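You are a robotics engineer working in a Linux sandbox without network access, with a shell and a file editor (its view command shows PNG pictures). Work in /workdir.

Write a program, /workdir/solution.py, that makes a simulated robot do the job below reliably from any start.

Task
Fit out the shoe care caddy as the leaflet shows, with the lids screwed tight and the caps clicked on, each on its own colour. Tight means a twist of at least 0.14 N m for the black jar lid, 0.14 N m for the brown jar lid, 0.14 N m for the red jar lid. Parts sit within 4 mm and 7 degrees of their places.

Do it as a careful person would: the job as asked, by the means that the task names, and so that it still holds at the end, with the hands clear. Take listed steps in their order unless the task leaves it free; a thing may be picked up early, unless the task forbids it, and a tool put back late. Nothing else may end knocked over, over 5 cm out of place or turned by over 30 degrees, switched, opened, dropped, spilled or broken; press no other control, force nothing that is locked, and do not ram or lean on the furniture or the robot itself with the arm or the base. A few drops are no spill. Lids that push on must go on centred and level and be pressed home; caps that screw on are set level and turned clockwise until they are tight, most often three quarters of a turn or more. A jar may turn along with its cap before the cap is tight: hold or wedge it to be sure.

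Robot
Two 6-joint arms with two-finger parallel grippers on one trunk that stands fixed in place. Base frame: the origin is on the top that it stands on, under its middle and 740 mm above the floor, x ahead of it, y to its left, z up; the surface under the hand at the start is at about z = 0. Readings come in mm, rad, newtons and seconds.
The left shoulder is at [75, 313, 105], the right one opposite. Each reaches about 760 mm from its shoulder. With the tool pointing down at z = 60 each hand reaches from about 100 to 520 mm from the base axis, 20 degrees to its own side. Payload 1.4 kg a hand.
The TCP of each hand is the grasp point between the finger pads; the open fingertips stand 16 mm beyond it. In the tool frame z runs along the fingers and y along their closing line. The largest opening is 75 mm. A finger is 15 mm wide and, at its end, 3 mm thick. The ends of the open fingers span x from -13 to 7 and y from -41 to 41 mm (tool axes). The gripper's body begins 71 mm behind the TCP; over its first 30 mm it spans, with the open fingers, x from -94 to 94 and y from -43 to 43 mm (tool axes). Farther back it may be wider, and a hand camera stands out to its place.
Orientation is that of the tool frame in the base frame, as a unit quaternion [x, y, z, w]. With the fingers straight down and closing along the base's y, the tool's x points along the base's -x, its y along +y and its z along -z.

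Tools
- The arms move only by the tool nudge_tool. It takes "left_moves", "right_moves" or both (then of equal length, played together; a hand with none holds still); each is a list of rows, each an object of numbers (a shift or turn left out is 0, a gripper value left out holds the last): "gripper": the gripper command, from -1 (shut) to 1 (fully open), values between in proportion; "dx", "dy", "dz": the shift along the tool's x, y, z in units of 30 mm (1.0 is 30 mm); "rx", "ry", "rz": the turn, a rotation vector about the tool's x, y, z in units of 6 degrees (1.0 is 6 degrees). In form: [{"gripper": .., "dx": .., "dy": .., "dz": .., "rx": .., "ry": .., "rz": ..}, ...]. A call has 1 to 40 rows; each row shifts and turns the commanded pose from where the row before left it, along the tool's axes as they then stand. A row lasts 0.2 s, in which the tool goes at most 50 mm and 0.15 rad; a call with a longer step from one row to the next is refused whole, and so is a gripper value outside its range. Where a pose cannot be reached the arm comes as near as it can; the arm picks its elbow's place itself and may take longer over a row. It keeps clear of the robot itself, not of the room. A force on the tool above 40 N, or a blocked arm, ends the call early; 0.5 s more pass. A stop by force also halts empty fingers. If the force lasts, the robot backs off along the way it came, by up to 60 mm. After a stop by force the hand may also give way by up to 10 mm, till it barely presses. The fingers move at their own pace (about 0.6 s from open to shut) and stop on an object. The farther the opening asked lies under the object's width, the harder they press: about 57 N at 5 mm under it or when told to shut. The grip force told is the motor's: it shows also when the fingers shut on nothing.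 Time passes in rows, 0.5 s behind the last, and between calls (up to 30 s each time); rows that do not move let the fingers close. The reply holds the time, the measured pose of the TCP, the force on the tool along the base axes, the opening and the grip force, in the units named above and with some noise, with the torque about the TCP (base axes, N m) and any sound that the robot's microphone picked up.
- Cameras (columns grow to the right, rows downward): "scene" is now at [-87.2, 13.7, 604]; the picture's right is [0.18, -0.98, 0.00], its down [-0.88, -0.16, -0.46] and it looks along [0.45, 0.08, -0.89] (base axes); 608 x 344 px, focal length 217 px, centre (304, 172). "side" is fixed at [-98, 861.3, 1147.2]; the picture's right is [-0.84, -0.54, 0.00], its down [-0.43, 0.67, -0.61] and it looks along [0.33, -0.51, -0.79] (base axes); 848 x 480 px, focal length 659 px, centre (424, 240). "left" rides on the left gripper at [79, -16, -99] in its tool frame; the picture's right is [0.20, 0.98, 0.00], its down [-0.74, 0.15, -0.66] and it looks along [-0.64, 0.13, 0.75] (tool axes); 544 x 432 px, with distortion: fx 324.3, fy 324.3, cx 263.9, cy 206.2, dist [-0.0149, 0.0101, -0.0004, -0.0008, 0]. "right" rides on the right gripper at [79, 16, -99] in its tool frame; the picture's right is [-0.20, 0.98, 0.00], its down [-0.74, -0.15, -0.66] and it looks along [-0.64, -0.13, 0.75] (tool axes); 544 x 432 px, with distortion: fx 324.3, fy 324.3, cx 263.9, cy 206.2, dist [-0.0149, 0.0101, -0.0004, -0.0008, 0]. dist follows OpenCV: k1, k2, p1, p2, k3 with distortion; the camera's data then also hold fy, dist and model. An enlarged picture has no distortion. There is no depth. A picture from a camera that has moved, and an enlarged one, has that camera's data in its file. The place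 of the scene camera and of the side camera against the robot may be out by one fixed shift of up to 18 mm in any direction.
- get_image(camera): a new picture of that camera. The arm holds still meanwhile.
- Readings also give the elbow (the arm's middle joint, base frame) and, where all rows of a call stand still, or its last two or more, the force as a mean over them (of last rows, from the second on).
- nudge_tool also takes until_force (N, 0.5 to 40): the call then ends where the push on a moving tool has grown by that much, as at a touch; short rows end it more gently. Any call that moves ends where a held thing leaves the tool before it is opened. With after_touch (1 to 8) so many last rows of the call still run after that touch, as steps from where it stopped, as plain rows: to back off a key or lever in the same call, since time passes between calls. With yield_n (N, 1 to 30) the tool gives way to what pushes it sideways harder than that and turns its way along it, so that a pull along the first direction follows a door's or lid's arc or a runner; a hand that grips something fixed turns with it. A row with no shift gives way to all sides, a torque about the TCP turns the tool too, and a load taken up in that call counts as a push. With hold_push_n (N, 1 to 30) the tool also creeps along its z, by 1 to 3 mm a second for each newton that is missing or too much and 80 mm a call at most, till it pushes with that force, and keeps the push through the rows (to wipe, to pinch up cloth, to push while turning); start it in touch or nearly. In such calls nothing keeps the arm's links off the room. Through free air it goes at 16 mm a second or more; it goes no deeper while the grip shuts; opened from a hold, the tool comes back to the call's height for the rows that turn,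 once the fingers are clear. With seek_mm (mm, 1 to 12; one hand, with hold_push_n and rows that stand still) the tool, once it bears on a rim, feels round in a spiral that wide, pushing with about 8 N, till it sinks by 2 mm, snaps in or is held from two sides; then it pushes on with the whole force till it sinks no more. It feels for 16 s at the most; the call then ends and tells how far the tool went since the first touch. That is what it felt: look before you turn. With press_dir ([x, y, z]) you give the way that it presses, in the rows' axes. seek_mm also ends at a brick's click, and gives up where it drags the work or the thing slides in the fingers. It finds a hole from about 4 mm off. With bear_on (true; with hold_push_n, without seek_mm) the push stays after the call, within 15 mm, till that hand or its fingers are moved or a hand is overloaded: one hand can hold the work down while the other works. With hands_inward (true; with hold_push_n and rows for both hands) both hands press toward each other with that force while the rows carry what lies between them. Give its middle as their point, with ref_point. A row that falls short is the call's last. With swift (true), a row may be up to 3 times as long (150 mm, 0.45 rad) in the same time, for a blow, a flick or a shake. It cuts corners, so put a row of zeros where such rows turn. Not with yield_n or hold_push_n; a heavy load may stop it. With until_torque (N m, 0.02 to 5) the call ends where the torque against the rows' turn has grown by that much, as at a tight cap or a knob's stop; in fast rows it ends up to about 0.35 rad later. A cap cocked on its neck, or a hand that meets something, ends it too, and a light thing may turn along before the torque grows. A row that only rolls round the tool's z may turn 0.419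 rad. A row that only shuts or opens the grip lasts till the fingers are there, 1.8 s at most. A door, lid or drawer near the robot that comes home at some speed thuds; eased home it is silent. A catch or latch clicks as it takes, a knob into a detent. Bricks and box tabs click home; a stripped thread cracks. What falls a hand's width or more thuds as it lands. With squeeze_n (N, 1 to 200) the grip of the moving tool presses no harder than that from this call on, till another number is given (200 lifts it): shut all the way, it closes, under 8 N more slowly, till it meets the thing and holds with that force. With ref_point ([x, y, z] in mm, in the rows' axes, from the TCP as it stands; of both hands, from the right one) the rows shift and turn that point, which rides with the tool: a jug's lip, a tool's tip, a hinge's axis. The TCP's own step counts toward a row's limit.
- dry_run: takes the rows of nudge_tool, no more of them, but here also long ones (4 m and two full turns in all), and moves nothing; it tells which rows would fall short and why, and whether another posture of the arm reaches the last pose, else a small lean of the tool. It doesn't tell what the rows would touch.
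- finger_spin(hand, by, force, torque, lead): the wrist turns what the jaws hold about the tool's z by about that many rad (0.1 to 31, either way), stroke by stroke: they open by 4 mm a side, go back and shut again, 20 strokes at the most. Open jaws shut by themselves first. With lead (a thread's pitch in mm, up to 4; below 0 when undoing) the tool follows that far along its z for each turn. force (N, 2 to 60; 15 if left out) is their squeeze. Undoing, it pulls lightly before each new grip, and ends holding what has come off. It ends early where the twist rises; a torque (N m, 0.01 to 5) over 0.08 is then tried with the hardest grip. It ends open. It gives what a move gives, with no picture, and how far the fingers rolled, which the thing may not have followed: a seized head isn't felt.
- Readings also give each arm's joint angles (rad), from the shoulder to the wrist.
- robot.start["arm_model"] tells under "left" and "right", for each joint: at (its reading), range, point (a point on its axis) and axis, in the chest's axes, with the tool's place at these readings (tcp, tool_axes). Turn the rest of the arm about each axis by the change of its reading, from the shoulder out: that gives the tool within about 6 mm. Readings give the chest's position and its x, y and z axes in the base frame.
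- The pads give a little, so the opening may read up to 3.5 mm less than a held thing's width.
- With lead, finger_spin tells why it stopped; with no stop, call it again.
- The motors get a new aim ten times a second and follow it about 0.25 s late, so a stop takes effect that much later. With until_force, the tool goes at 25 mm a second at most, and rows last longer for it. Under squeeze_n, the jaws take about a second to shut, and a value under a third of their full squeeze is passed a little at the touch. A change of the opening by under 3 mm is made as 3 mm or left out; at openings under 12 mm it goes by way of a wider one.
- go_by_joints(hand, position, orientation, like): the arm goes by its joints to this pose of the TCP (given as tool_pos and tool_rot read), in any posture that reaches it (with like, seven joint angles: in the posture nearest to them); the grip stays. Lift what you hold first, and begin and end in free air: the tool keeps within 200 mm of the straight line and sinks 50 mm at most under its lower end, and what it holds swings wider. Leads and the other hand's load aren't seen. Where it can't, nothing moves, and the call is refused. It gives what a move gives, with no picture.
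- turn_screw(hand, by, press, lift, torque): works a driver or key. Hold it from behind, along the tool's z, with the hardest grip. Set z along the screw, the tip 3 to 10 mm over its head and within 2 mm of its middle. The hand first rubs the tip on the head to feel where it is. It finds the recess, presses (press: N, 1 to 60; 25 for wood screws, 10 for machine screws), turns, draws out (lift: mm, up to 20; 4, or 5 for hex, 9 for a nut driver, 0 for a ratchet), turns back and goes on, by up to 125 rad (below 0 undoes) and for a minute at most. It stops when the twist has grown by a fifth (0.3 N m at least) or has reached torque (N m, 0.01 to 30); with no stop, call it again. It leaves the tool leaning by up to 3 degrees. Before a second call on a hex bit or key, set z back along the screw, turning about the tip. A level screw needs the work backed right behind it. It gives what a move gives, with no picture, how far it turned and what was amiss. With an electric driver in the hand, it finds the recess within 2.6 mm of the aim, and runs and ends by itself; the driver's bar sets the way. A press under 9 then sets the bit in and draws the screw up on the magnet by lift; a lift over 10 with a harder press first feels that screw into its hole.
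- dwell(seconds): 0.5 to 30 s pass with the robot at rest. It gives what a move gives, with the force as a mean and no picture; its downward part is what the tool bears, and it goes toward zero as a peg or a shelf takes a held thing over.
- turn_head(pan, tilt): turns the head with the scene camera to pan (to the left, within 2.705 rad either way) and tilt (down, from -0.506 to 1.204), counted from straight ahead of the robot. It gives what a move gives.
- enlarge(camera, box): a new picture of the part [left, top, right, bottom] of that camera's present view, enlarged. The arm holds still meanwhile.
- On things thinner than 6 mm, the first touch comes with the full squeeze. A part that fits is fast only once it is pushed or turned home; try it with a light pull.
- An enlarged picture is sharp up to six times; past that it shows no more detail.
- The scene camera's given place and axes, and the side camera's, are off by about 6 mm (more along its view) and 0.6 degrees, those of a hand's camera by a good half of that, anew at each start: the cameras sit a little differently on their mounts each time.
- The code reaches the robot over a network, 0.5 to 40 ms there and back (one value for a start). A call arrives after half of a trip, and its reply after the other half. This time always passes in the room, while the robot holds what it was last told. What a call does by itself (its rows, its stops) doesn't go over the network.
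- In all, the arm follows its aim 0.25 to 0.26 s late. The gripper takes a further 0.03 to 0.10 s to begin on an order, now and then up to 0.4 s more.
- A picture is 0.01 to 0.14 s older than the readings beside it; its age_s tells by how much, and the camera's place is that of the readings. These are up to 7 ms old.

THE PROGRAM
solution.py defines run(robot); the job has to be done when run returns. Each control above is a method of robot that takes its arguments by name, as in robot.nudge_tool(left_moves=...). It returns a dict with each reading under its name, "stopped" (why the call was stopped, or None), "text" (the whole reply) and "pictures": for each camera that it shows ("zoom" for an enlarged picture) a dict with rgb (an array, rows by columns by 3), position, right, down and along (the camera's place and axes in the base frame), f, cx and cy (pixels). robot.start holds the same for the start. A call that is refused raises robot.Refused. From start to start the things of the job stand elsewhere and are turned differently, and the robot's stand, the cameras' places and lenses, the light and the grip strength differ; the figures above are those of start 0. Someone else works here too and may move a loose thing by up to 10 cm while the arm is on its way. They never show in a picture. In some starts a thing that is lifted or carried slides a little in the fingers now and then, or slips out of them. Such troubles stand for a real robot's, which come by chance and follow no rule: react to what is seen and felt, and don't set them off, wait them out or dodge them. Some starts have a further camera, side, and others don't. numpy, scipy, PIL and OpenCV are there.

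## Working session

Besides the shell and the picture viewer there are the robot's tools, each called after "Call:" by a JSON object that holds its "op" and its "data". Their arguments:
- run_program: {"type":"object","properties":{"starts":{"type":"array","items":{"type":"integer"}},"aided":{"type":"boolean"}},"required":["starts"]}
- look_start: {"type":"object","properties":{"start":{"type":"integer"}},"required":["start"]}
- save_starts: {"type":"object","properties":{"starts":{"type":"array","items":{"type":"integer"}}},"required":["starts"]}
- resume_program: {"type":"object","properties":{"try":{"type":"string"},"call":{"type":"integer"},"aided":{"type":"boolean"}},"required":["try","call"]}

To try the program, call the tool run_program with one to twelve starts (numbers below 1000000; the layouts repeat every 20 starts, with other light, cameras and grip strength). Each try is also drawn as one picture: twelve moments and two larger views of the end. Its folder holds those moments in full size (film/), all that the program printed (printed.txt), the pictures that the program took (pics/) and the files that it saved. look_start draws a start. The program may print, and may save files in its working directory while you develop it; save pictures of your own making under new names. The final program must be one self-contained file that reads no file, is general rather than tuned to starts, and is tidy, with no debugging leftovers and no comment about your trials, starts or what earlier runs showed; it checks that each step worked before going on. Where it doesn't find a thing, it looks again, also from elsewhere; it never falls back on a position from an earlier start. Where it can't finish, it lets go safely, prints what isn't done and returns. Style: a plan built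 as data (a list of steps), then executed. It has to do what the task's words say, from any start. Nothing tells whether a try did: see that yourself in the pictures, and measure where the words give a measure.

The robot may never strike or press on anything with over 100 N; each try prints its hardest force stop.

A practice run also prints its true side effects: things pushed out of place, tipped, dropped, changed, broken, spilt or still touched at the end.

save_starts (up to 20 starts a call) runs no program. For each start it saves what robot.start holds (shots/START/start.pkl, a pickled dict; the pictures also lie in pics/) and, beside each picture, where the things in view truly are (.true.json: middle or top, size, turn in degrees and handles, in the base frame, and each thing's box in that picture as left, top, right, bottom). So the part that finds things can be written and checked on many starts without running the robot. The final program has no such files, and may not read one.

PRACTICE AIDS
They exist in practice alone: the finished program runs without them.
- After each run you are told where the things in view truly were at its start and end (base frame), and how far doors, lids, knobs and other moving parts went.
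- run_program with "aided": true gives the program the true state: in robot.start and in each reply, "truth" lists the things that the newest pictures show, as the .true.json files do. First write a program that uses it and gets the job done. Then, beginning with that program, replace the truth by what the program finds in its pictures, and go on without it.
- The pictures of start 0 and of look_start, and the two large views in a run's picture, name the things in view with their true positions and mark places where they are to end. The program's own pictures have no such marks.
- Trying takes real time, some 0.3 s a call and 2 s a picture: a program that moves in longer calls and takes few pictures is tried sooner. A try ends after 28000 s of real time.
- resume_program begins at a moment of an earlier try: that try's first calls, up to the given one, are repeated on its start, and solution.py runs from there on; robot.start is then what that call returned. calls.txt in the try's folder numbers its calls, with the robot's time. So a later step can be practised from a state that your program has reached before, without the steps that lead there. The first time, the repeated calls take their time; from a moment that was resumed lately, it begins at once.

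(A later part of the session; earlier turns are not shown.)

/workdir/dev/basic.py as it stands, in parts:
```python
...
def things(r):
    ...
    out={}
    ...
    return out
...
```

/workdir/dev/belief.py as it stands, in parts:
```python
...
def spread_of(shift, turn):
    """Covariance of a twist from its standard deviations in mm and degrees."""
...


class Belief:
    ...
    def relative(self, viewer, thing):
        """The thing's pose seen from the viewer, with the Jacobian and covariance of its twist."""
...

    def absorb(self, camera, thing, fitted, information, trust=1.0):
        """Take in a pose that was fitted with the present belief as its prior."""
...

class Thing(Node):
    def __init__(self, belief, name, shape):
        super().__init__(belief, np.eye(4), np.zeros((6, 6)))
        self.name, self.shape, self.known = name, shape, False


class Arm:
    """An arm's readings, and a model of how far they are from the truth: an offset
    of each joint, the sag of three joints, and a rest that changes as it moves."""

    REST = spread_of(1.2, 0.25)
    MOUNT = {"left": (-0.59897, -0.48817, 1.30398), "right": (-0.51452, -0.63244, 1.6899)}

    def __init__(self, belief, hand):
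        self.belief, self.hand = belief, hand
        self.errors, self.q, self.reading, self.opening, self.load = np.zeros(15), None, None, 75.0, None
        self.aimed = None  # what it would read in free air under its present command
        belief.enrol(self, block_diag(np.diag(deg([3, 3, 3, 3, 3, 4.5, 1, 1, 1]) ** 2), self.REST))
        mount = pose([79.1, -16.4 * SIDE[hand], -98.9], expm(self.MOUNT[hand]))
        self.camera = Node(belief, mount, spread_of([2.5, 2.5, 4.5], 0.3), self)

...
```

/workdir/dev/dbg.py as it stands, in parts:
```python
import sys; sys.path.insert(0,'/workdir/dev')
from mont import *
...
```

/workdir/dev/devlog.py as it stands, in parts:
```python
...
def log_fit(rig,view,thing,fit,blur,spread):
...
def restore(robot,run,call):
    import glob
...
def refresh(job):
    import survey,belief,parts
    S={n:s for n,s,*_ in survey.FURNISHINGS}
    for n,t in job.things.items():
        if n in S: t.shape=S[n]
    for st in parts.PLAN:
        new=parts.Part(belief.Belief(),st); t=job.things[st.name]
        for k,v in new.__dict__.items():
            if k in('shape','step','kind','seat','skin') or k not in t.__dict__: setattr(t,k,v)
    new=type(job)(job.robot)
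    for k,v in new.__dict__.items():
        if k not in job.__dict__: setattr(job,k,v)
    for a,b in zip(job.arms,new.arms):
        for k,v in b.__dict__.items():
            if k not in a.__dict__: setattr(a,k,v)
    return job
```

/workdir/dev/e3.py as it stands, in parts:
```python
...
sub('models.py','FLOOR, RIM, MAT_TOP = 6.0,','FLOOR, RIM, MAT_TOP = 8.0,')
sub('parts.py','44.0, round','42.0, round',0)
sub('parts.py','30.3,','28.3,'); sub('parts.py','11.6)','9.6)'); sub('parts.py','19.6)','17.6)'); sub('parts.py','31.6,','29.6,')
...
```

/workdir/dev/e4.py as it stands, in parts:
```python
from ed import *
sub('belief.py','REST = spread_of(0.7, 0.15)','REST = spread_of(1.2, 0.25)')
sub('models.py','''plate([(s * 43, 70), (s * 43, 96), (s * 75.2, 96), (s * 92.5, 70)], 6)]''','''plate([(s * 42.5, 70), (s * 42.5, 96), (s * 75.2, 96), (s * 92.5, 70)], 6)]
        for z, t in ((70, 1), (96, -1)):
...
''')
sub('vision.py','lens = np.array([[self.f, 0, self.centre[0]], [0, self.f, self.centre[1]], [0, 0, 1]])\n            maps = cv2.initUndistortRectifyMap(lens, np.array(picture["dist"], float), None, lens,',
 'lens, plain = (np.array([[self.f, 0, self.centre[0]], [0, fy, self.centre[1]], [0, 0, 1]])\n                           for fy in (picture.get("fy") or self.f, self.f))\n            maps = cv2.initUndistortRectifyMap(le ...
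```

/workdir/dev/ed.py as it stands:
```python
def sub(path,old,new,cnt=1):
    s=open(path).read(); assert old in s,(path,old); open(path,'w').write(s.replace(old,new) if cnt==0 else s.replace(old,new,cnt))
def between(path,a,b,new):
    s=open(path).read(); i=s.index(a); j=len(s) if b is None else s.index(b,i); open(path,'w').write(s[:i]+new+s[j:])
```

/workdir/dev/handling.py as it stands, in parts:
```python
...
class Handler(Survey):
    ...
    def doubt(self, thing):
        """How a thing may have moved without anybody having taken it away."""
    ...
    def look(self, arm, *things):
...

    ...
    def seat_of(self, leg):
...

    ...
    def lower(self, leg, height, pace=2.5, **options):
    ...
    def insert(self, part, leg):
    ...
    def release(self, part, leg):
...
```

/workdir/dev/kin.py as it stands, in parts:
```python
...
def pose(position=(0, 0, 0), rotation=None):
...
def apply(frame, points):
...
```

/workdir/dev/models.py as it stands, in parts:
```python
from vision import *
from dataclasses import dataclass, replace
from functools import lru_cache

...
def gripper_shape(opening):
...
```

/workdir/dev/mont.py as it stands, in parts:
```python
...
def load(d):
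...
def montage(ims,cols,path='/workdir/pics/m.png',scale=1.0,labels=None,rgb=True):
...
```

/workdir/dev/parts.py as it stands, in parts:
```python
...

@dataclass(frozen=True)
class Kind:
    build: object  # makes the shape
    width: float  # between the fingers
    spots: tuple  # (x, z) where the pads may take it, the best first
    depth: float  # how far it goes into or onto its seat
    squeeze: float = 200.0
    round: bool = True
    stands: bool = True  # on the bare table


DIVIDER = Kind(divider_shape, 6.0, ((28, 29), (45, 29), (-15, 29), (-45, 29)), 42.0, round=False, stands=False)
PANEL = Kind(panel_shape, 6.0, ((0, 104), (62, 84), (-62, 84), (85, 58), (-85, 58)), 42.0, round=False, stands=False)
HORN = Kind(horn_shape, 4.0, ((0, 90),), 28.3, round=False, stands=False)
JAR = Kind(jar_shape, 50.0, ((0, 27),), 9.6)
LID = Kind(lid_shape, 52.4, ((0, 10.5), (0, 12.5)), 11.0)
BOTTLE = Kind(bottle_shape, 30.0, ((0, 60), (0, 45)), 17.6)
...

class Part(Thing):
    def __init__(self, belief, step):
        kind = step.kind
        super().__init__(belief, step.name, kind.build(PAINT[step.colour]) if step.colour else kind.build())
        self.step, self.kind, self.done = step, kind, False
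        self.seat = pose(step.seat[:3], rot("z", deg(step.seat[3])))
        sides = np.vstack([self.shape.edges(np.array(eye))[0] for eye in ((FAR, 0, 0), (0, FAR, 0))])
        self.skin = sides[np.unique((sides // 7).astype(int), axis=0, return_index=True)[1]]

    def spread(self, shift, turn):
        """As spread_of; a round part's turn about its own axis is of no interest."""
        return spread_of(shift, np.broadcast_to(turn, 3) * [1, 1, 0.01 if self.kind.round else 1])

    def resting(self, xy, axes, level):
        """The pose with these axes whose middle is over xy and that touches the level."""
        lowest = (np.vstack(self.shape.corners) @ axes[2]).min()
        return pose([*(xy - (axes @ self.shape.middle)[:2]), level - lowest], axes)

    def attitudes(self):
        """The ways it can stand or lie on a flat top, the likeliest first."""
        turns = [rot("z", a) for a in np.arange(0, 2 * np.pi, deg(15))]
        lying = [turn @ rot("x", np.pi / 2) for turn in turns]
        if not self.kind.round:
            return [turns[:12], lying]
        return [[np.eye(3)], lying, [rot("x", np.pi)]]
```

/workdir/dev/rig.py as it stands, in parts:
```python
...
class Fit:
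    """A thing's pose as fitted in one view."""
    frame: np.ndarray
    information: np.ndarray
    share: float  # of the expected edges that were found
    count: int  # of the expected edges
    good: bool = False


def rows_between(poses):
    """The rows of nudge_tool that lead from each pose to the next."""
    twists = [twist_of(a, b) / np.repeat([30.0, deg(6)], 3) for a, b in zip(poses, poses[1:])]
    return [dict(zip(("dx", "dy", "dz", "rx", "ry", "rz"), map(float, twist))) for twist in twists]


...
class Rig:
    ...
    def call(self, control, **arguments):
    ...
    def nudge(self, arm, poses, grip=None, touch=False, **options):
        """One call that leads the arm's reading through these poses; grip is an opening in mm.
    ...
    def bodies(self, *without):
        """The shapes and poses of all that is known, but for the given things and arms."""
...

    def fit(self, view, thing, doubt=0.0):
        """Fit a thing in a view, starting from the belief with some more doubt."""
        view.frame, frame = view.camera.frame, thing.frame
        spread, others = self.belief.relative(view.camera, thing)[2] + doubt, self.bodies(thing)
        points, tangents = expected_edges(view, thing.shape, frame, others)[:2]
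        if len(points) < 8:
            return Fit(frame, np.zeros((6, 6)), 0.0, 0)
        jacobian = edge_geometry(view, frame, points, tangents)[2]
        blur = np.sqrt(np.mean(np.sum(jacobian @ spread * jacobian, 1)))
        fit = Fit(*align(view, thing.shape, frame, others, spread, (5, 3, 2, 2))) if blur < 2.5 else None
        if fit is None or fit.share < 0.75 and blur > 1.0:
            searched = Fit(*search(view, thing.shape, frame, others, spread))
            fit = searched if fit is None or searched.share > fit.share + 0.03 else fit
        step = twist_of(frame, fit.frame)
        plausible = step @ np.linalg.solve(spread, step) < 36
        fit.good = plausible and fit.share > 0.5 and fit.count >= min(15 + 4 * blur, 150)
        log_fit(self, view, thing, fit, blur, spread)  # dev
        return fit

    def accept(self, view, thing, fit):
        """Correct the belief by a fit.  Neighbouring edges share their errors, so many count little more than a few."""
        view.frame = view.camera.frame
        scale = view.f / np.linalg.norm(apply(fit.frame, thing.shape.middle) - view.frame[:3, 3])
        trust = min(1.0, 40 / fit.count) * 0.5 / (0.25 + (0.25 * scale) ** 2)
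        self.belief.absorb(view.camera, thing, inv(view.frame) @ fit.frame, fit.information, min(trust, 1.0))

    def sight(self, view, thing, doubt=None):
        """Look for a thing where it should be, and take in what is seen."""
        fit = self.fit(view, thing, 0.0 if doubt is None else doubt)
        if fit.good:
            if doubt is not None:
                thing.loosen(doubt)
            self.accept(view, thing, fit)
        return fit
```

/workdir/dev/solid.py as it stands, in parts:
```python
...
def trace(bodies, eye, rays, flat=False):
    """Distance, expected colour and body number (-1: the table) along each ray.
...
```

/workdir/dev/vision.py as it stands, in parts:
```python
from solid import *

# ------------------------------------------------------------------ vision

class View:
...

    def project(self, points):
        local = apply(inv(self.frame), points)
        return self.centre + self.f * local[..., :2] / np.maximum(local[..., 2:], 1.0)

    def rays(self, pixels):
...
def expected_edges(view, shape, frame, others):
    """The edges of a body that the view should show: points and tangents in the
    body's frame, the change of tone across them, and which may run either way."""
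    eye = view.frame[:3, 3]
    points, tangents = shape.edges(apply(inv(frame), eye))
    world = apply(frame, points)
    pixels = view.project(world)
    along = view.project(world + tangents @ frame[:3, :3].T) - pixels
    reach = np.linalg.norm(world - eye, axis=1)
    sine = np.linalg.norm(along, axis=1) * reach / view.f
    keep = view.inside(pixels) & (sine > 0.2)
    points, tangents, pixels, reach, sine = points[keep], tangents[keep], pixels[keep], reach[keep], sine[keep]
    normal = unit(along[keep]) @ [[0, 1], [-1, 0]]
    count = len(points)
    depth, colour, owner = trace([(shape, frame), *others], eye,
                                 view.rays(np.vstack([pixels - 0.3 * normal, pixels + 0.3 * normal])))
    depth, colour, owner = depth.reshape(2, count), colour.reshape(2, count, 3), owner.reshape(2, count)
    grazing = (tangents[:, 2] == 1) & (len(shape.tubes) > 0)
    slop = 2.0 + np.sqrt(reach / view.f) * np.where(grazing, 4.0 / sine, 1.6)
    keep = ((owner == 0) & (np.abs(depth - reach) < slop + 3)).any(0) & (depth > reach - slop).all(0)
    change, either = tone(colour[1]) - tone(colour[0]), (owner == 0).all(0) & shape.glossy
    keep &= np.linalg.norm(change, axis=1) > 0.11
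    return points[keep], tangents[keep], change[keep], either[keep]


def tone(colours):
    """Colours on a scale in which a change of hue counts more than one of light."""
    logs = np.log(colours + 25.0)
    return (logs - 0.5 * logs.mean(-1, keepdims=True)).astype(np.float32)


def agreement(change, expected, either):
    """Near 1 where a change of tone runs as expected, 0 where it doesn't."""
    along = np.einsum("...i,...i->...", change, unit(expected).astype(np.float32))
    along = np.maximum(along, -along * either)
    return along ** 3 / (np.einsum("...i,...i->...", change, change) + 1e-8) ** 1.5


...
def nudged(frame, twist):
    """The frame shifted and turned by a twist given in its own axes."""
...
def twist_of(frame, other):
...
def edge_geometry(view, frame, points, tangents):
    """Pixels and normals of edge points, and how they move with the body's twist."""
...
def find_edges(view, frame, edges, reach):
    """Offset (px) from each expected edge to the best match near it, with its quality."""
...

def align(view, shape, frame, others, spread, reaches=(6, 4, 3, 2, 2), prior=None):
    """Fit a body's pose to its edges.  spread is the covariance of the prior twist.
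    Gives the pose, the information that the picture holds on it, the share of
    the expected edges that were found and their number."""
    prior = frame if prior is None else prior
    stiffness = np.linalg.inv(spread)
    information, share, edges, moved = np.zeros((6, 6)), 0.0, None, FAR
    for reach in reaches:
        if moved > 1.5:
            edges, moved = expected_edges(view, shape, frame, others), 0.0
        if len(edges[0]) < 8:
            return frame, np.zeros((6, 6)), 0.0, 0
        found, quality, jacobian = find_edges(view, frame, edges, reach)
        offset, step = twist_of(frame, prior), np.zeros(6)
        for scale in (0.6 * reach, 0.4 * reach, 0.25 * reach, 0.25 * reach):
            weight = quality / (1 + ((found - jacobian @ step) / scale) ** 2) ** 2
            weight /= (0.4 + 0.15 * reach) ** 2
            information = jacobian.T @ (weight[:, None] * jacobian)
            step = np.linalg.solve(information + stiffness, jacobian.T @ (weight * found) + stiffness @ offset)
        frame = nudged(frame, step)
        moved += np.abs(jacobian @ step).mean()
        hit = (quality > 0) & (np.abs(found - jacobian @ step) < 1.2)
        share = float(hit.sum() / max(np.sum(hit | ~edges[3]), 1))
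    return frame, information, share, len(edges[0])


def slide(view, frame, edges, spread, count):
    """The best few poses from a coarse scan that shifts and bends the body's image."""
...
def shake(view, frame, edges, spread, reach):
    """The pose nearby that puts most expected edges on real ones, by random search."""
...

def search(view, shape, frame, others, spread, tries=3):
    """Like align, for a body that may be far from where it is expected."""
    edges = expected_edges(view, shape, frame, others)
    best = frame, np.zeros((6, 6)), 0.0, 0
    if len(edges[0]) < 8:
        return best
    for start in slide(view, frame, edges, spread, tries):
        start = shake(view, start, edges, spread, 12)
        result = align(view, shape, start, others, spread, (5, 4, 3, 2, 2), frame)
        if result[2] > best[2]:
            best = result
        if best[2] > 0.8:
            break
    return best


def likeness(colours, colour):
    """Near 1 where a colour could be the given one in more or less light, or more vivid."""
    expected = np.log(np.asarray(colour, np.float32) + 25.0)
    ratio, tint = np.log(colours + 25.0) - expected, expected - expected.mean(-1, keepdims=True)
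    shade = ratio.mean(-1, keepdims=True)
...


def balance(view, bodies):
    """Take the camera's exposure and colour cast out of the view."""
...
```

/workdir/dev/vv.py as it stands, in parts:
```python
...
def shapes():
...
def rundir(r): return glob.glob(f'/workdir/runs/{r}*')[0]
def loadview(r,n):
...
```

View /workdir/pics/m.png

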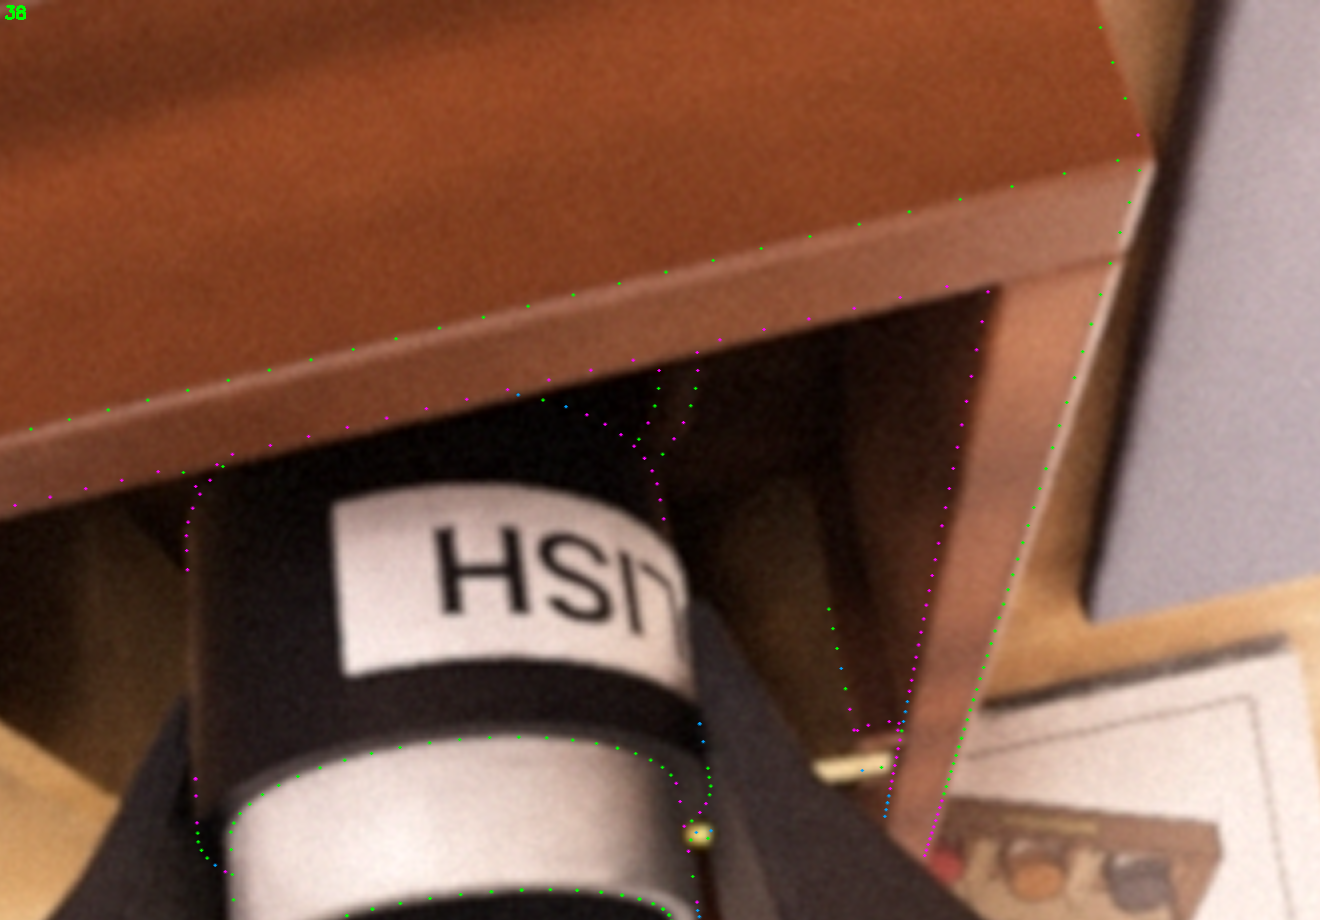

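```bash
cd /workdir/dev; cat > x.py <<'EOF'
from ed import *
sub('vision.py','''    def project(self, points):''','''    def shrunk(self, factor):
        """The same view with fewer pixels."""
        view = copy(self)
        view.soft = cv2.resize(cv2.GaussianBlur(self.soft, (0, 0), 0.45 * factor), None, fx=1 / factor, fy=1 / factor)
        view.f, view.centre = self.f / factor, (self.centre + 0.5) / factor - 0.5
        view.size = np.array(view.soft.shape[1::-1])
        return view

    def project(self, points):''')
sub('vision.py','from solid import *\n','from solid import *\nfrom copy import copy\n')
sub('vision.py','''    points, tangents, pixels, reach, sine = points[keep]''','''    if not keep.any():
        return points[keep], tangents[keep], points[keep], keep[keep]
    points, tangents, pixels, reach, sine = points[keep]''')
sub('vision.py','''def tone(colours):''','''def outline(view, shape, frame, others, riders=()):
    """As expected_edges, with those of the riders: shapes and their poses in the body.
    Only their lower edges count, since tall things may lean."""
    carried = [(rider, frame @ local) for rider, local in riders]
    found = [expected_edges(view, shape, frame, carried + others)]
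    for k, (rider, local) in enumerate(riders):
        points, tangents, change, either = expected_edges(
            view, *carried[k], [(shape, frame), *carried[:k], *carried[k + 1:], *others])
        low = apply(local, points)[:, 2] < 60
        found.append((apply(local, points[low]), tangents[low] @ local[:3, :3].T, change[low], either[low]))
    return tuple(map(np.concatenate, zip(*found)))


def tone(colours):''')
sub('vision.py','''def align(view, shape, frame, others, spread, reaches=(6, 4, 3, 2, 2), prior=None):
    """Fit a body's pose to its edges.  spread is the covariance of the prior twist.
    Gives the pose, the information that the picture holds on it, the share of
    the expected edges that were found and their number."""
    prior = frame if prior is None else prior
    stiffness = np.linalg.inv(spread)
''','''@dataclass
class Fit:
    """A body's pose as fitted in one view."""
    frame: np.ndarray
    information: np.ndarray
    share: float = 0.0  # of the expected edges that were found
    count: int = 0  # of the expected edges
    merit: float = 0.0  # the share, less a toll for lying far from the prior
    good: bool = False


def align(view, edges_at, frame, prior, spread, reaches):
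    """Fit a body's pose to its edges, which edges_at gives for a pose.
    spread is the covariance of its twist from the prior."""
    stiffness = np.linalg.inv(spread)
''')
sub('vision.py','edges, moved = expected_edges(view, shape, frame, others), 0.0','edges, moved = edges_at(frame), 0.0')
sub('vision.py','return frame, np.zeros((6, 6)), 0.0, 0\n','return Fit(frame, np.zeros((6, 6)))\n')
sub('vision.py','''    return frame, information, share, len(edges[0])''','''    offset = twist_of(frame, prior)
    return Fit(frame, information, share, len(edges[0]), share - 0.007 * max(offset @ stiffness @ offset - 8, 0))''')
between('vision.py','def search(','def likeness','''def search(view, edges_at, frame, spread):
    """Like align, for a body that may be far from where it is expected."""
    edges, best = edges_at(frame), Fit(frame, np.zeros((6, 6)))
    for start in slide(view, frame, edges, spread, 3) if len(edges[0]) >= 8 else []:
        fit = align(view, edges_at, shake(view, start, edges, spread, 12), frame, spread, (5, 4, 3, 2, 2))
        best = max(best, fit, key=lambda entry: entry.merit)
        if best.merit > 0.8:
            break
    return best


''')
sub('vision.py','from copy import copy\n','from copy import copy\nfrom dataclasses import dataclass, replace\n')
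sub('models.py','from dataclasses import dataclass, replace\n','')
between('rig.py','@dataclass\nclass Fit','def rows_between','')
between('rig.py','    def fit(self','    def sight','''    def fit(self, view, thing, doubt=0.0):
        """Fit a thing in a view, starting from the belief with some more doubt."""
        view.frame, frame = view.camera.frame, thing.frame
        riders = [other for other in self.things.values() if other.known and other.parent is thing and thing.bears]
        spread, others = self.belief.relative(view.camera, thing)[2] + doubt, self.bodies(thing, *riders)

        def edges_at(place):
            return outline(view, thing.shape, place, others, [(rider.shape, rider.local) for rider in riders])

        points, tangents = edges_at(frame)[:2]
        if len(points) < 8:
            return Fit(frame, np.zeros((6, 6)))
        scale = view.f * np.mean(1 / np.linalg.norm(apply(frame, points) - view.frame[:3, 3], axis=1))
        if scale > 1.2 * thing.finest:
            view, scale = view.shrunk(scale / thing.finest), thing.finest
        jacobian = edge_geometry(view, frame, points, tangents)[2]
        blur = np.sqrt(np.mean(np.sum(jacobian @ spread * jacobian, 1)))
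        fit = align(view, edges_at, frame, frame, spread, (5, 3, 2, 2)) if blur < 3.5 else Fit(frame, np.zeros((6, 6)))
        if fit.merit < (0.75 if blur < 2.5 else 0.85) and blur > 1.0:
            searched = search(view, edges_at, frame, spread)
            fit = searched if searched.merit > fit.merit + 0.02 else fit
        fit.good = fit.merit > 0.5 and fit.count >= min(15 + 4 * blur, 150)
        # Neighbouring edges share their errors, so many count little more than a few.
        fit.trust = min(40 / max(fit.count, 40) * 0.5 / (0.25 + (0.25 * scale) ** 2), 1.0)
        log_fit(self, view, thing, fit, blur, spread)  # dev
        return fit

    def accept(self, view, thing, fit):
        """Correct the belief by a fit."""
        self.belief.absorb(view.camera, thing, inv(view.camera.frame) @ fit.frame, fit.information, fit.trust)

''')
sub('vision.py','    good: bool = False\n','    trust: float = 0.0\n    good: bool = False\n')
sub('belief.py','''class Thing(Node):
''','''class Thing(Node):
    finest = 1.3  # px a mm; beyond that the rounding of its edges shows

''')
sub('belief.py','''    REST = spread_of(1.2, 0.25)
''','''    REST = spread_of(1.2, 0.25)
    finest = 5.0
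''')
sub('parts.py','''class Part(Thing):
''','''class Part(Thing):
    finest = 2.2

''')
sub('rig.py','other.known and other.parent is thing and thing.bears]','other.done and other.parent is thing]')
sub('belief.py','self.name, self.shape, self.known = name, shape, False','self.name, self.shape, self.known, self.done = name, shape, False, False')
sub('parts.py','self.step, self.kind, self.done = step, kind, False','self.step, self.kind = step, kind')
EOF
python x.py
cat >> devlog.py <<'EOF'
EOF
python - <<'EOF'
import sys; sys.path.insert(0,'/workdir/dev')
from ed import *
sub('/workdir/dev/devlog.py',"    new=type(job)(job.robot)\n","    for t in job.things.values(): t.__dict__.setdefault('done',False)\n    new=type(job)(job.robot)\n")
EOF
cat > refit.py <<'EOF'
"""offline refit of logged views using a checkpoint's covariance"""
from vv import *
from handling import *
import devlog
class R: start=None
def job_at(run,call):
    job,_,_=pickle.load(open(f'{rundir(run)}/ck/{call}.pkl','rb')); 
    S=shapes()
    for n,t in job.things.items(): t.shape=S[n]; t.__dict__.setdefault('done',False)
    return job
def refit(run,n,name,sig=(2,0.4),riders=(),finest=1.3,shift=None):
    v,p,fits=loadview(run,n); S=shapes()
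    B={k:(S[k],f) for k,f in p['things'].items()}
    for h,(f,o,_) in p['arms'].items(): B[h]=(gripper_shape(round(o)),f)
    balance(v,list(B.values()))
    shape,frame=B.pop(name); rd=[(B[k][0],inv(frame)@B.pop(k)[1]) for k in riders]; others=list(B.values())
    f0=frame
    if shift is not None: frame=nudged(frame,np.array(shift,float))
    e=lambda f: outline(w,shape,f,others,rd)
    w=v; pts=e(frame)[0]; scale=v.f*np.mean(1/np.linalg.norm(apply(frame,pts)-v.frame[:3,3],axis=1))
    if scale>1.2*finest: w=v.shrunk(scale/finest)
    fit=search(w,e,frame,spread_of(*sig)); t=twist_of(f0,fit.frame)
    return f'{fit.share:.2f} {fit.merit:.2f} n{fit.count} sc{scale:.1f} {t[:3]} {np.degrees(t[3:])}'
if __name__=='__main__':
  for n in (38,39):
    for riders in ((),('first divider','second divider','handle panel')):
      for finest in (5,1.8,1.3,1.0):
        print(n,len(riders),finest,refit('019',n,'caddy',riders=riders,finest=finest))
EOF
OMP_NUM_THREADS=1 python refit.py
```

```text
38 0 5 0.48 0.48 n257 sc2.4 [ 0.7   1.65 -1.13] [ 0.63  0.39 -0.36]
38 0 1.8 0.51 0.51 n255 sc2.4 [ 0.14 -0.6  -0.32] [ 0.24  0.55 -0.29]
38 0 1.3 0.59 0.59 n254 sc2.4 [ 0.22 -0.84 -0.03] [ 0.34  0.59 -0.31]
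38 0 1.0 0.64 0.64 n253 sc2.4 [ 0.27 -1.2   0.1 ] [ 0.31  0.62 -0.31]
38 3 5 0.46 0.46 n360 sc2.2 [ 1.41 -0.59  0.08] [ 0.31  0.42 -0.25]
38 3 1.8 0.54 0.54 n363 sc2.2 [ 0.42 -1.67  0.47] [ 0.17  0.58 -0.22]
38 3 1.3 0.58 0.58 n359 sc2.2 [ 0.43 -1.81  0.46] [ 0.16  0.6  -0.25]
38 3 1.0 0.63 0.63 n355 sc2.2 [ 0.45 -1.93  0.46] [ 0.17  0.61 -0.28]
39 0 5 0.47 0.47 n244 sc2.4 [-0.24 -0.76 -1.39] [ 0.43  0.24 -0.29]
39 0 1.8 0.55 0.50 n203 sc2.4 [ 6.87 -0.03 -2.66] [ 0.21  0.43 -0.08]
39 0 1.3 0.56 0.56 n238 sc2.4 [-0.09 -1.73 -1.06] [ 0.35  0.37 -0.25]
39 0 1.0 0.65 0.65 n232 sc2.4 [ 0.2  -2.67 -0.5 ] [ 0.28  0.32 -0.28]
39 3 5 0.47 0.47 n341 sc2.3 [ 0.17 -3.17 -0.3 ] [ 0.09  0.43 -0.07]
39 3 1.8 0.44 0.44 n339 sc2.3 [ 1.25 -2.03 -0.67] [ 0.31  0.36 -0.12]
39 3 1.3 0.55 0.55 n338 sc2.3 [ 0.24 -3.43 -0.28] [ 0.08  0.44 -0.13]
39 3 1.0 0.59 0.59 n327 sc2.3 [ 0.33 -3.6  -0.27] [ 0.1   0.45 -0.21]
```

```bash
cd /workdir/dev; cat >> refit.py <<'EOF'
EOF
python - <<'EOF'
from ed import *
between('refit.py',"    return f'{fit.share",None,'''    LAST[:]=[v,w,fit,e]
    return f'{fit.share:.2f} {fit.merit:.2f} n{fit.count} sc{scale:.1f} {t[:3]} {np.degrees(t[3:])}'
LAST=[]
def draw(k=1.6):
    v,w,fit,e=LAST; im=cv2.resize(v.rgb,None,fx=k,fy=k,interpolation=cv2.INTER_CUBIC); E=e(fit.frame)
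    found,q,_=find_edges(w,fit.frame,E,2)
    for p,ff,qq,ei in zip(v.project(apply(fit.frame,E[0])),found,q,E[3]):
        c=(0,255,0) if qq>0 and abs(ff)<1.2 else (0,160,255) if qq>0 or ei else (255,0,255)
        cv2.circle(im,tuple(np.round(((p+0.5)*k-0.5)*16).astype(int)),28,c,-1,cv2.LINE_AA,4)
    return im
if __name__=='__main__':
  ims=[]
  for n in (38,39):
    print(refit('019',n,'caddy',riders=('first divider','second divider','handle panel'),finest=1.3)); ims.append(draw())
  montage(ims,2)
''')
EOF
OMP_NUM_THREADS=1 python refit.py
```

```text
0.58 0.58 n359 sc2.2 [ 0.43 -1.81  0.46] [ 0.16  0.6  -0.25]
0.55 0.55 n338 sc2.3 [ 0.24 -3.43 -0.28] [ 0.08  0.44 -0.13]
```

View /workdir/pics/m.png

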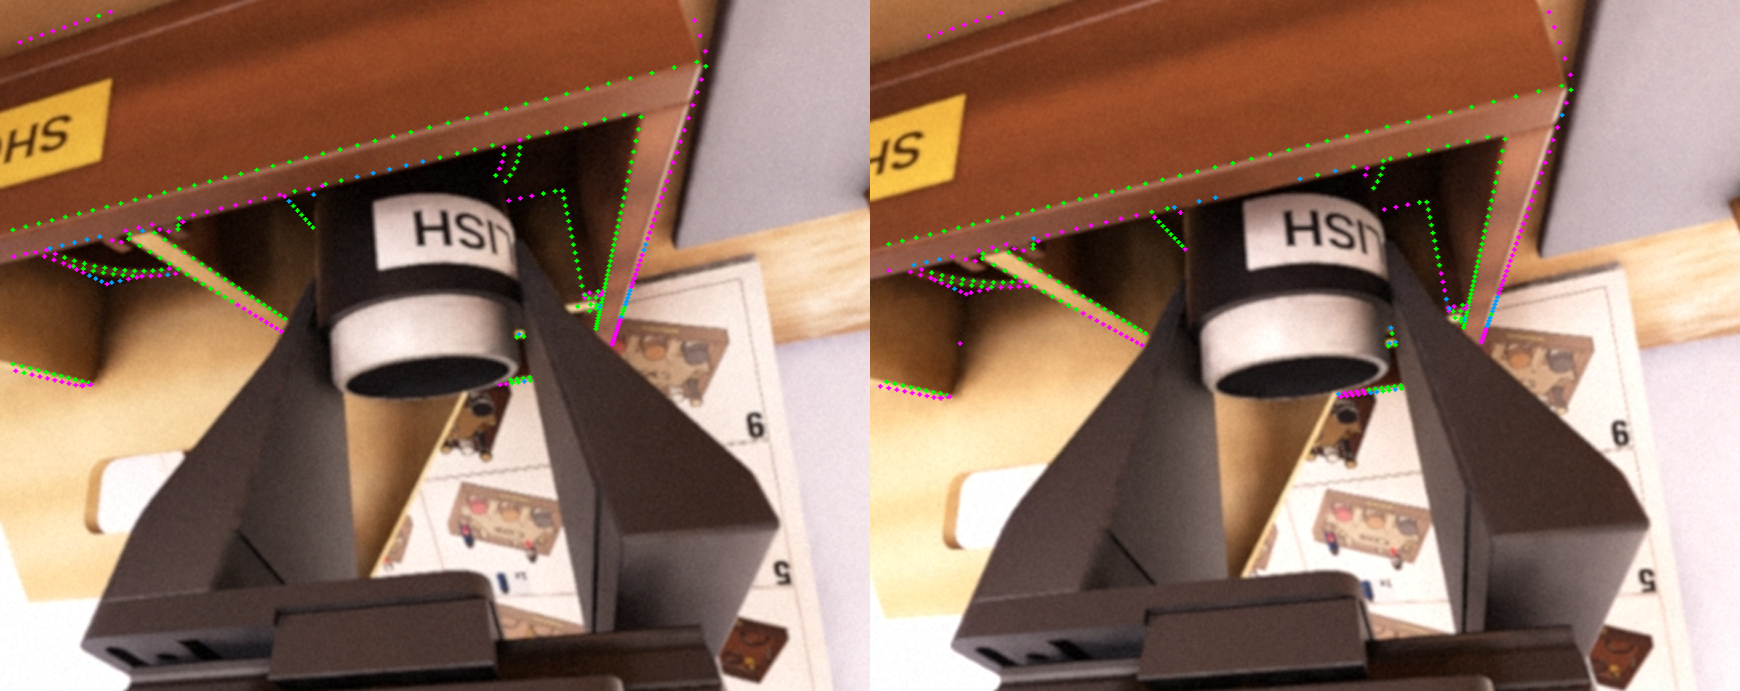

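```bash
cd /workdir/dev; cat > x.py <<'EOF'
from refit import *
ims=[]
for n in (38,39):
    best=None
    for sh in ([0,0,0],[0,4,0],[0,-4,0],[0,0,4],[0,0,-4],[0,4,-4],[0,4,4],[0,-4,-4],[0,-4,4],[0,8,-4],[0,8,0]):
        r=refit('019',n,'caddy',sig=(3,0.7),riders=('first divider','second divider','handle panel'),finest=1.3,shift=sh+[0,0,0]); print(n,sh,r)
        if best is None or LAST[2].share>best[0]: best=(LAST[2].share,draw())
    ims.append(best[1])
montage(ims,2)
EOF
OMP_NUM_THREADS=1 python x.py
```

```text
38 [0, 0, 0] 0.59 0.59 n358 sc2.2 [ 0.42 -1.78  0.47] [ 0.2   0.63 -0.25]
38 [0, 4, 0] 0.60 0.60 n357 sc2.2 [ 0.42 -1.74  0.47] [ 0.21  0.64 -0.25]
38 [0, -4, 0] 0.59 0.59 n365 sc2.3 [ 0.39 -0.98  0.56] [ 0.17  0.52 -0.17]
38 [0, 0, 4] 0.59 0.59 n354 sc2.3 [ 0.43 -1.88  0.45] [ 0.16  0.62 -0.27]
38 [0, 0, -4] 0.61 0.61 n367 sc2.2 [0.56 0.61 0.37] [0.38 0.45 0.28]
38 [0, 4, -4] 0.58 0.58 n358 sc2.2 [ 0.42 -1.77  0.44] [ 0.18  0.62 -0.24]
38 [0, 4, 4] 0.59 0.59 n358 sc2.2 [ 0.42 -1.7   0.5 ] [ 0.25  0.64 -0.25]
38 [0, -4, -4] 0.54 0.54 n368 sc2.2 [0.38 0.28 0.53] [0.34 0.45 0.17]
38 [0, -4, 4] 0.52 0.52 n366 sc2.3 [ 0.32 -0.24  0.7 ] [ 0.27  0.42 -0.03]
38 [0, 8, -4] 0.58 0.54 n359 sc2.1 [ 0.41 -1.67  0.48] [ 0.23  0.64 -0.24]
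38 [0, 8, 0] 0.57 0.55 n360 sc2.1 [ 0.41 -1.66  0.48] [ 0.24  0.64 -0.23]
39 [0, 0, 0] 0.57 0.57 n337 sc2.3 [ 0.35 -3.89 -0.45] [-0.12  0.4  -0.23]
39 [0, 4, 0] 0.54 0.54 n339 sc2.2 [ 0.25 -3.42 -0.29] [ 0.1   0.47 -0.14]
39 [0, -4, 0] 0.57 0.57 n337 sc2.3 [ 0.43 -4.37 -0.62] [-0.35  0.34 -0.3 ]
39 [0, 0, 4] 0.59 0.59 n337 sc2.3 [ 0.37 -4.04 -0.5 ] [-0.19  0.38 -0.25]
39 [0, 0, -4] 0.56 0.56 n335 sc2.3 [ 0.3  -3.74 -0.42] [-0.06  0.43 -0.19]
39 [0, 4, -4] 0.53 0.53 n334 sc2.2 [ 0.25 -3.46 -0.32] [ 0.07  0.45 -0.15]
39 [0, 4, 4] 0.55 0.54 n338 sc2.3 [ 0.25 -3.41 -0.27] [ 0.11  0.46 -0.15]
39 [0, -4, -4] 0.57 0.57 n334 sc2.3 [ 0.37 -4.1  -0.53] [-0.21  0.39 -0.25]
39 [0, -4, 4] 0.58 0.58 n336 sc2.4 [ 0.43 -4.31 -0.58] [-0.31  0.35 -0.3 ]
39 [0, 8, -4] 0.50 0.50 n310 sc2.1 [ 5.9   3.02 -4.41] [0.58 0.64 0.07]
39 [0, 8, 0] 0.52 0.51 n300 sc2.2 [ 6.15  2.84 -4.06] [ 0.64  0.47 -0.09]
```

View /workdir/pics/m.png

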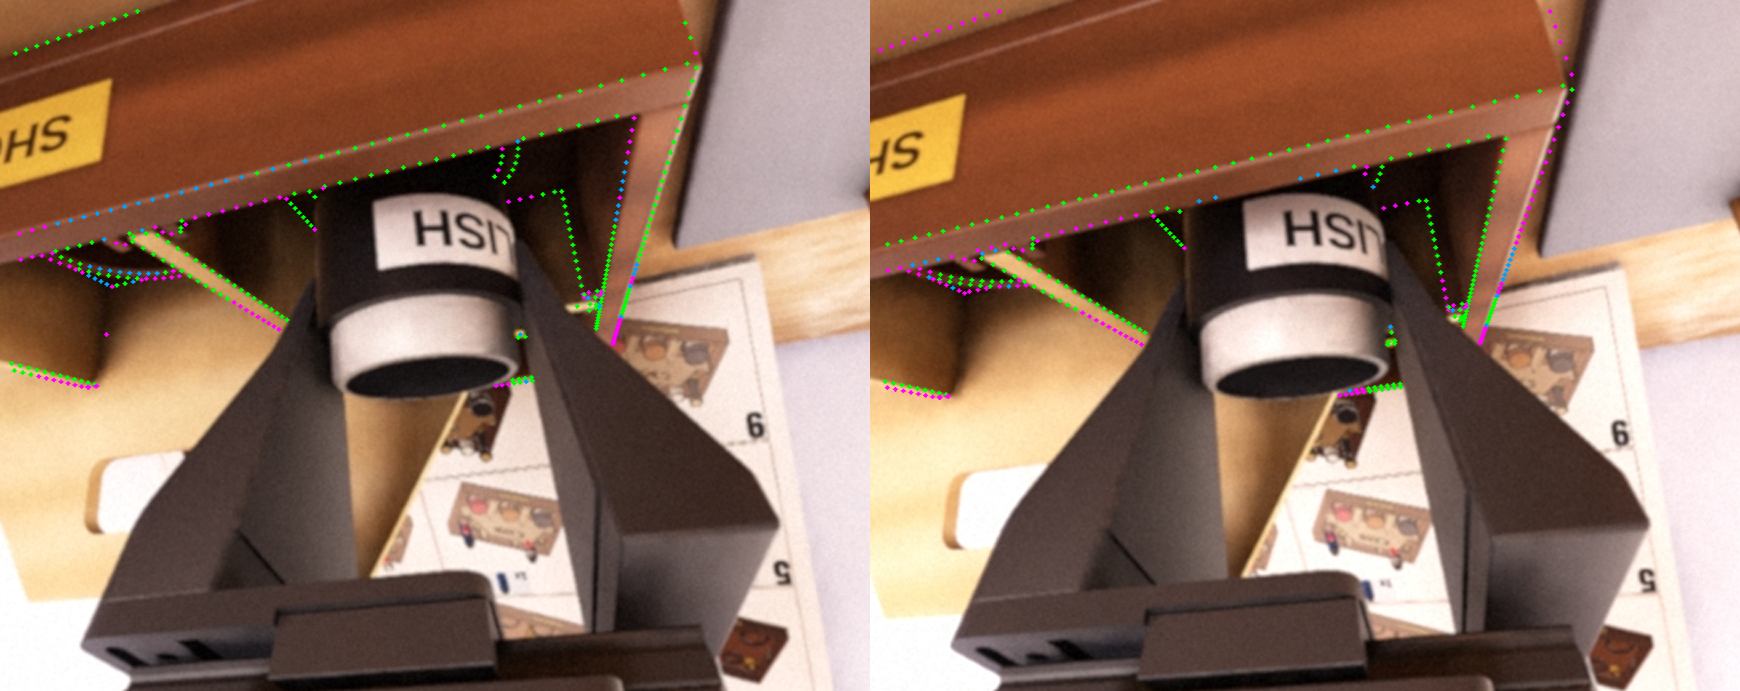

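```bash
cd /workdir/dev; cat > x.py <<'EOF'
from ed import *
sub('vision.py','''    body's frame, the change of tone across them, and which may run either way."""''','''    body's frame, the change of tone across them, and a mark: 1 where that may run
    either way, as in a shadow, and 2 where it may also be missing."""''')
sub('vision.py','''    depth, colour, owner = trace([(shape, frame), *others], eye,
                                 view.rays(np.vstack([pixels - 0.3 * normal, pixels + 0.3 * normal])))
''','''    bodies, rays = [(shape, frame), *others], view.rays(np.vstack([pixels - 0.3 * normal, pixels + 0.3 * normal]))
    depth, colour, owner = trace(bodies, eye, rays)
    shaded = np.array([body.glossy for body, _ in bodies] + [False])[owner] & (eye[2] + depth * rays[:, 2] < 42)
''')
sub('vision.py','''    change, either = tone(colour[1]) - tone(colour[0]), (owner == 0).all(0) & shape.glossy
''','''    change = tone(colour[1]) - tone(colour[0])
    either = np.maximum(2 * ((owner == 0).all(0) & shape.glossy), (shaded.reshape(2, count) & (owner > 0)).any(0))
''')
sub('vision.py','-along * either)','-along * (either > 0))')
sub('vision.py','np.sum(hit | ~edges[3])','np.sum(hit | (edges[3] < 2))')
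sub('vision.py','points[keep], keep[keep]\n','points[keep], np.zeros(0, int)\n')
sub('refit.py','qq>0 or ei else','qq>0 or ei>1 else')
EOF
python x.py; OMP_NUM_THREADS=1 python refit.py
cat > ../solution.py <<'EOF'
import os
os.environ['OMP_NUM_THREADS']='1'
import sys
sys.path.insert(0,'/workdir/dev')
from handling import *
def run(robot):
    s=refresh(restore(robot,'019_start12',111))
    leg=s.leg; arm=leg.arm; part=arm.load
    s.lower(leg,7)
    down=arm.frame[:3,:3].T@-UP
    r=s.nudge(arm,[arm.aimed]*2,hold_push_n=10,seek_mm=6,press_dir=list(map(float,down)))
    print(r['text']); log('after seek',twist_of(s.seat_of(leg),part.frame)*[1,1,1,57,57,57])
    r=s.call('dwell',seconds=0.5); log(arm.force,arm.moment)
    s.look(arm,s.things['caddy'],part); log('after look',twist_of(s.seat_of(leg),part.frame)*[1,1,1,57,57,57])
    s.release(part,leg)
EOF
```

```text
0.64 0.64 n356 sc2.2 [ 0.43 -1.69  0.51] [ 0.2   0.58 -0.24]
0.62 0.62 n338 sc2.3 [ 0.18 -3.05 -0.2 ] [ 0.08  0.37 -0.05]
```

Call:
{"op": "resume_program", "data": {"try": "runs/019_start12", "call": 111}}

```text
start 12: the program ran to its end; ended at 280 s after 7 calls; force stops 0; side effects: none; picture: runs/020_start12/film.png
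truly, at the start (base frame, mm): shoe care caddy middle [330.0, 9.0, 25.0], turned -96.0 degrees; slotted divider middle [337.0, 333.0, 29.0], turned -90.0 degrees; slotted divider middle [282.0, 333.0, 29.0], turned -90.0 degrees; handle panel middle [392.0, 333.0, 66.0], turned -90.0 degrees; black dauber middle [215.0, 368.0, 64.0], turned -90.0 degrees; brown dauber middle [215.0, 298.0, 64.0], turned -90.0 degrees; red dauber middle [215.0, 438.0, 64.0], turned -90.0 degrees; shoe horn middle [215.0, 233.0, 64.0], turned -90.0 degrees; black polish jar middle [293.0, -210.0, 31.0], turned -90.0 degrees; brown polish jar middle [293.0, -293.0, 31.0], turned -90.0 degrees; red polish jar middle [280.0, -363.0, 31.0], turned 16.0 degrees; white cleaner bottle middle [378.0, -323.0, 55.0], turned -90.0 degrees; blue gloss bottle middle [374.0, -394.0, 55.0], turned 24.0 degrees; black jar lid middle [170.0, -284.0, 15.0], turned -80.0 degrees; brown jar lid middle [193.0, -382.0, 16.0], turned -156.0 degrees; red jar lid middle [210.0, -210.0, 16.0], turned -90.0 degrees
truly, at the end (base frame, mm): shoe care caddy middle [328.0, 8.0, 25.0], turned -95.0 degrees; slotted divider middle [333.0, 55.0, 29.0], turned 175.0 degrees; slotted divider middle [325.0, -40.0, 29.0], turned 175.0 degrees; handle panel middle [329.0, 7.0, 66.0], turned 85.0 degrees; black dauber middle [215.0, 368.0, 64.0], turned -90.0 degrees; brown dauber middle [215.0, 298.0, 64.0], turned -90.0 degrees; red dauber middle [215.0, 438.0, 64.0], turned -90.0 degrees; shoe horn middle [215.0, 233.0, 64.0], turned -90.0 degrees; black polish jar middle [292.0, 106.0, 31.0], turned -160.0 degrees; brown polish jar middle [293.0, -293.0, 31.0], turned -90.0 degrees; red polish jar middle [280.0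, -363.0, 31.0], turned 16.0 degrees; white cleaner bottle middle [378.0, -323.0, 55.0], turned -90.0 degrees; blue gloss bottle middle [374.0, -394.0, 55.0], turned 24.0 degrees; black jar lid middle [170.0, -284.0, 15.0], turned -80.0 degrees; brown jar lid middle [193.0, -382.0, 16.0], turned -156.0 degrees; red jar lid middle [210.0, -210.0, 16.0], turned -90.0 degrees
clock: 273.1
left_tool_pos: [24.2, 698.3, 237.7]
left_tool_rot: [0.72, -0.661, -0.158, -0.144]
left_force: [-0.6, 1.0, 0.8]
left_mean force: [0.01, 0.1, 0.04]
left_moment: [-0.03, 0.0, 0.01]
left_grip_width: 13.4
left_finger_force: 0.1
left_joint angles: [-1.66, 0.389, 0.0, 0.902, 1.417, 1.571, -0.002]
left_elbow: [49.1, 420.0, 349.0]
right_tool_pos: [282.4, 117.7, 51.0]
right_tool_rot: [0.098, 0.944, 0.028, 0.314]
right_force: [-0.1, 1.5, 2.7]
right_mean force: [-0.58, 0.71, 7.58]
right_moment: [-0.06, 0.07, 0.01]
right_grip_width: 48.7
right_finger_force: 56.4
right_joint angles: [1.204, 0.613, 0.0, 1.353, 0.923, 2.168, 1.333]
right_elbow: [121.8, -139.0, 321.1]
right joints allow a turn about the tool's z of: [0.698, -3.491]
the right tool went since the first touch: [-4.8, 1.1, -8.4]
chest position: [-0.1, 0.1, 105.0]
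chest axes: [[1.0, 0.0, 0.0], [0.0, 1.0, 0.0], [0.0, 0.0, 1.0]]
head pan, tilt: [0.0, 0.998]
stopped in row 2 (right hand): it sank and bears again, or is held from two sides; the commanded pose is now the measured one
```

```bash
cd /workdir/dev; W=170 ./lg 020 | grep -v ^view
```

```text
#112 t=258.5 r n=4 tool=[287.39 112.55 51.22] F=[-0.9 3. 7.3] M=[-0.19 0.11 -0.02] w=48.7 ff=56.6 
lower 7 [-0.34 0.51 11.59 0.3 0.32 0.18]
#113 t=273.1 r n=2 {'hold_push_n': 10, 'seek_mm': 6, 'press_dir': [0.5034901138369918, -0.00797360945473807, 0.8639641930199864]} tool=[280.76 114.23 43.9] F=[-0.1 1.5 2.
after seek [-5.02 -2.49 4.73 5.12 1.82 0.31]
[-0.2 0.3 2.6] [-0.06 0.03 0.01]
 fit v41 caddy: share 0.56 n 190 blur 1.5 d [1.52 -2.88 -0.36] [-0.29 0.02 0.07] chi 3.3
 fit v41 caddy: share 0.66 n 214 blur 7.2 d [-3.5 -4.61 1.87] [-0.13 0.23 0.36] chi 2.7
 fit v41 black jar: share 0.77 n 171 blur 0.3 d [-0.1 -0.07 0.07] [-0.07 0.07 -0.01] chi 1.2
after look [-0.01 0.38 2.42 5.02 1.66 0.02]
#116 t=277.9 r n=1 g=57.0 tool=[280.41 113.19 40.56] F=[-0.5 -0.1 0.6] M=[-0.04 -0.01 -0.01] w=56.7 ff=0.0 
#117 t=280.2 r n=9 tool=[250. 114.9 80.14] F=[0.1 0.1 0.] M=[0. 0. 0.01] w=56.7 ff=0.1 
 fit v42 caddy: share 0.58 n 359 blur 2.9 d [-1.05 1.88 -0.2] [0.33 0.04 -0.03] chi 1.9
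 fit v42 caddy: share 0.58 n 369 blur 8.8 d [-1.06 1.93 -0.21] [0.35 0.03 -0.04] chi 1.7
 fit v42 black jar: share 0.78 n 185 blur 1.1 d [0.82 -1.3 1.38] [-0.69 0.76 0.19] chi 3.9
seated black jar [0.9 0.03 0.5 -0.48 0.68 -0.]
```

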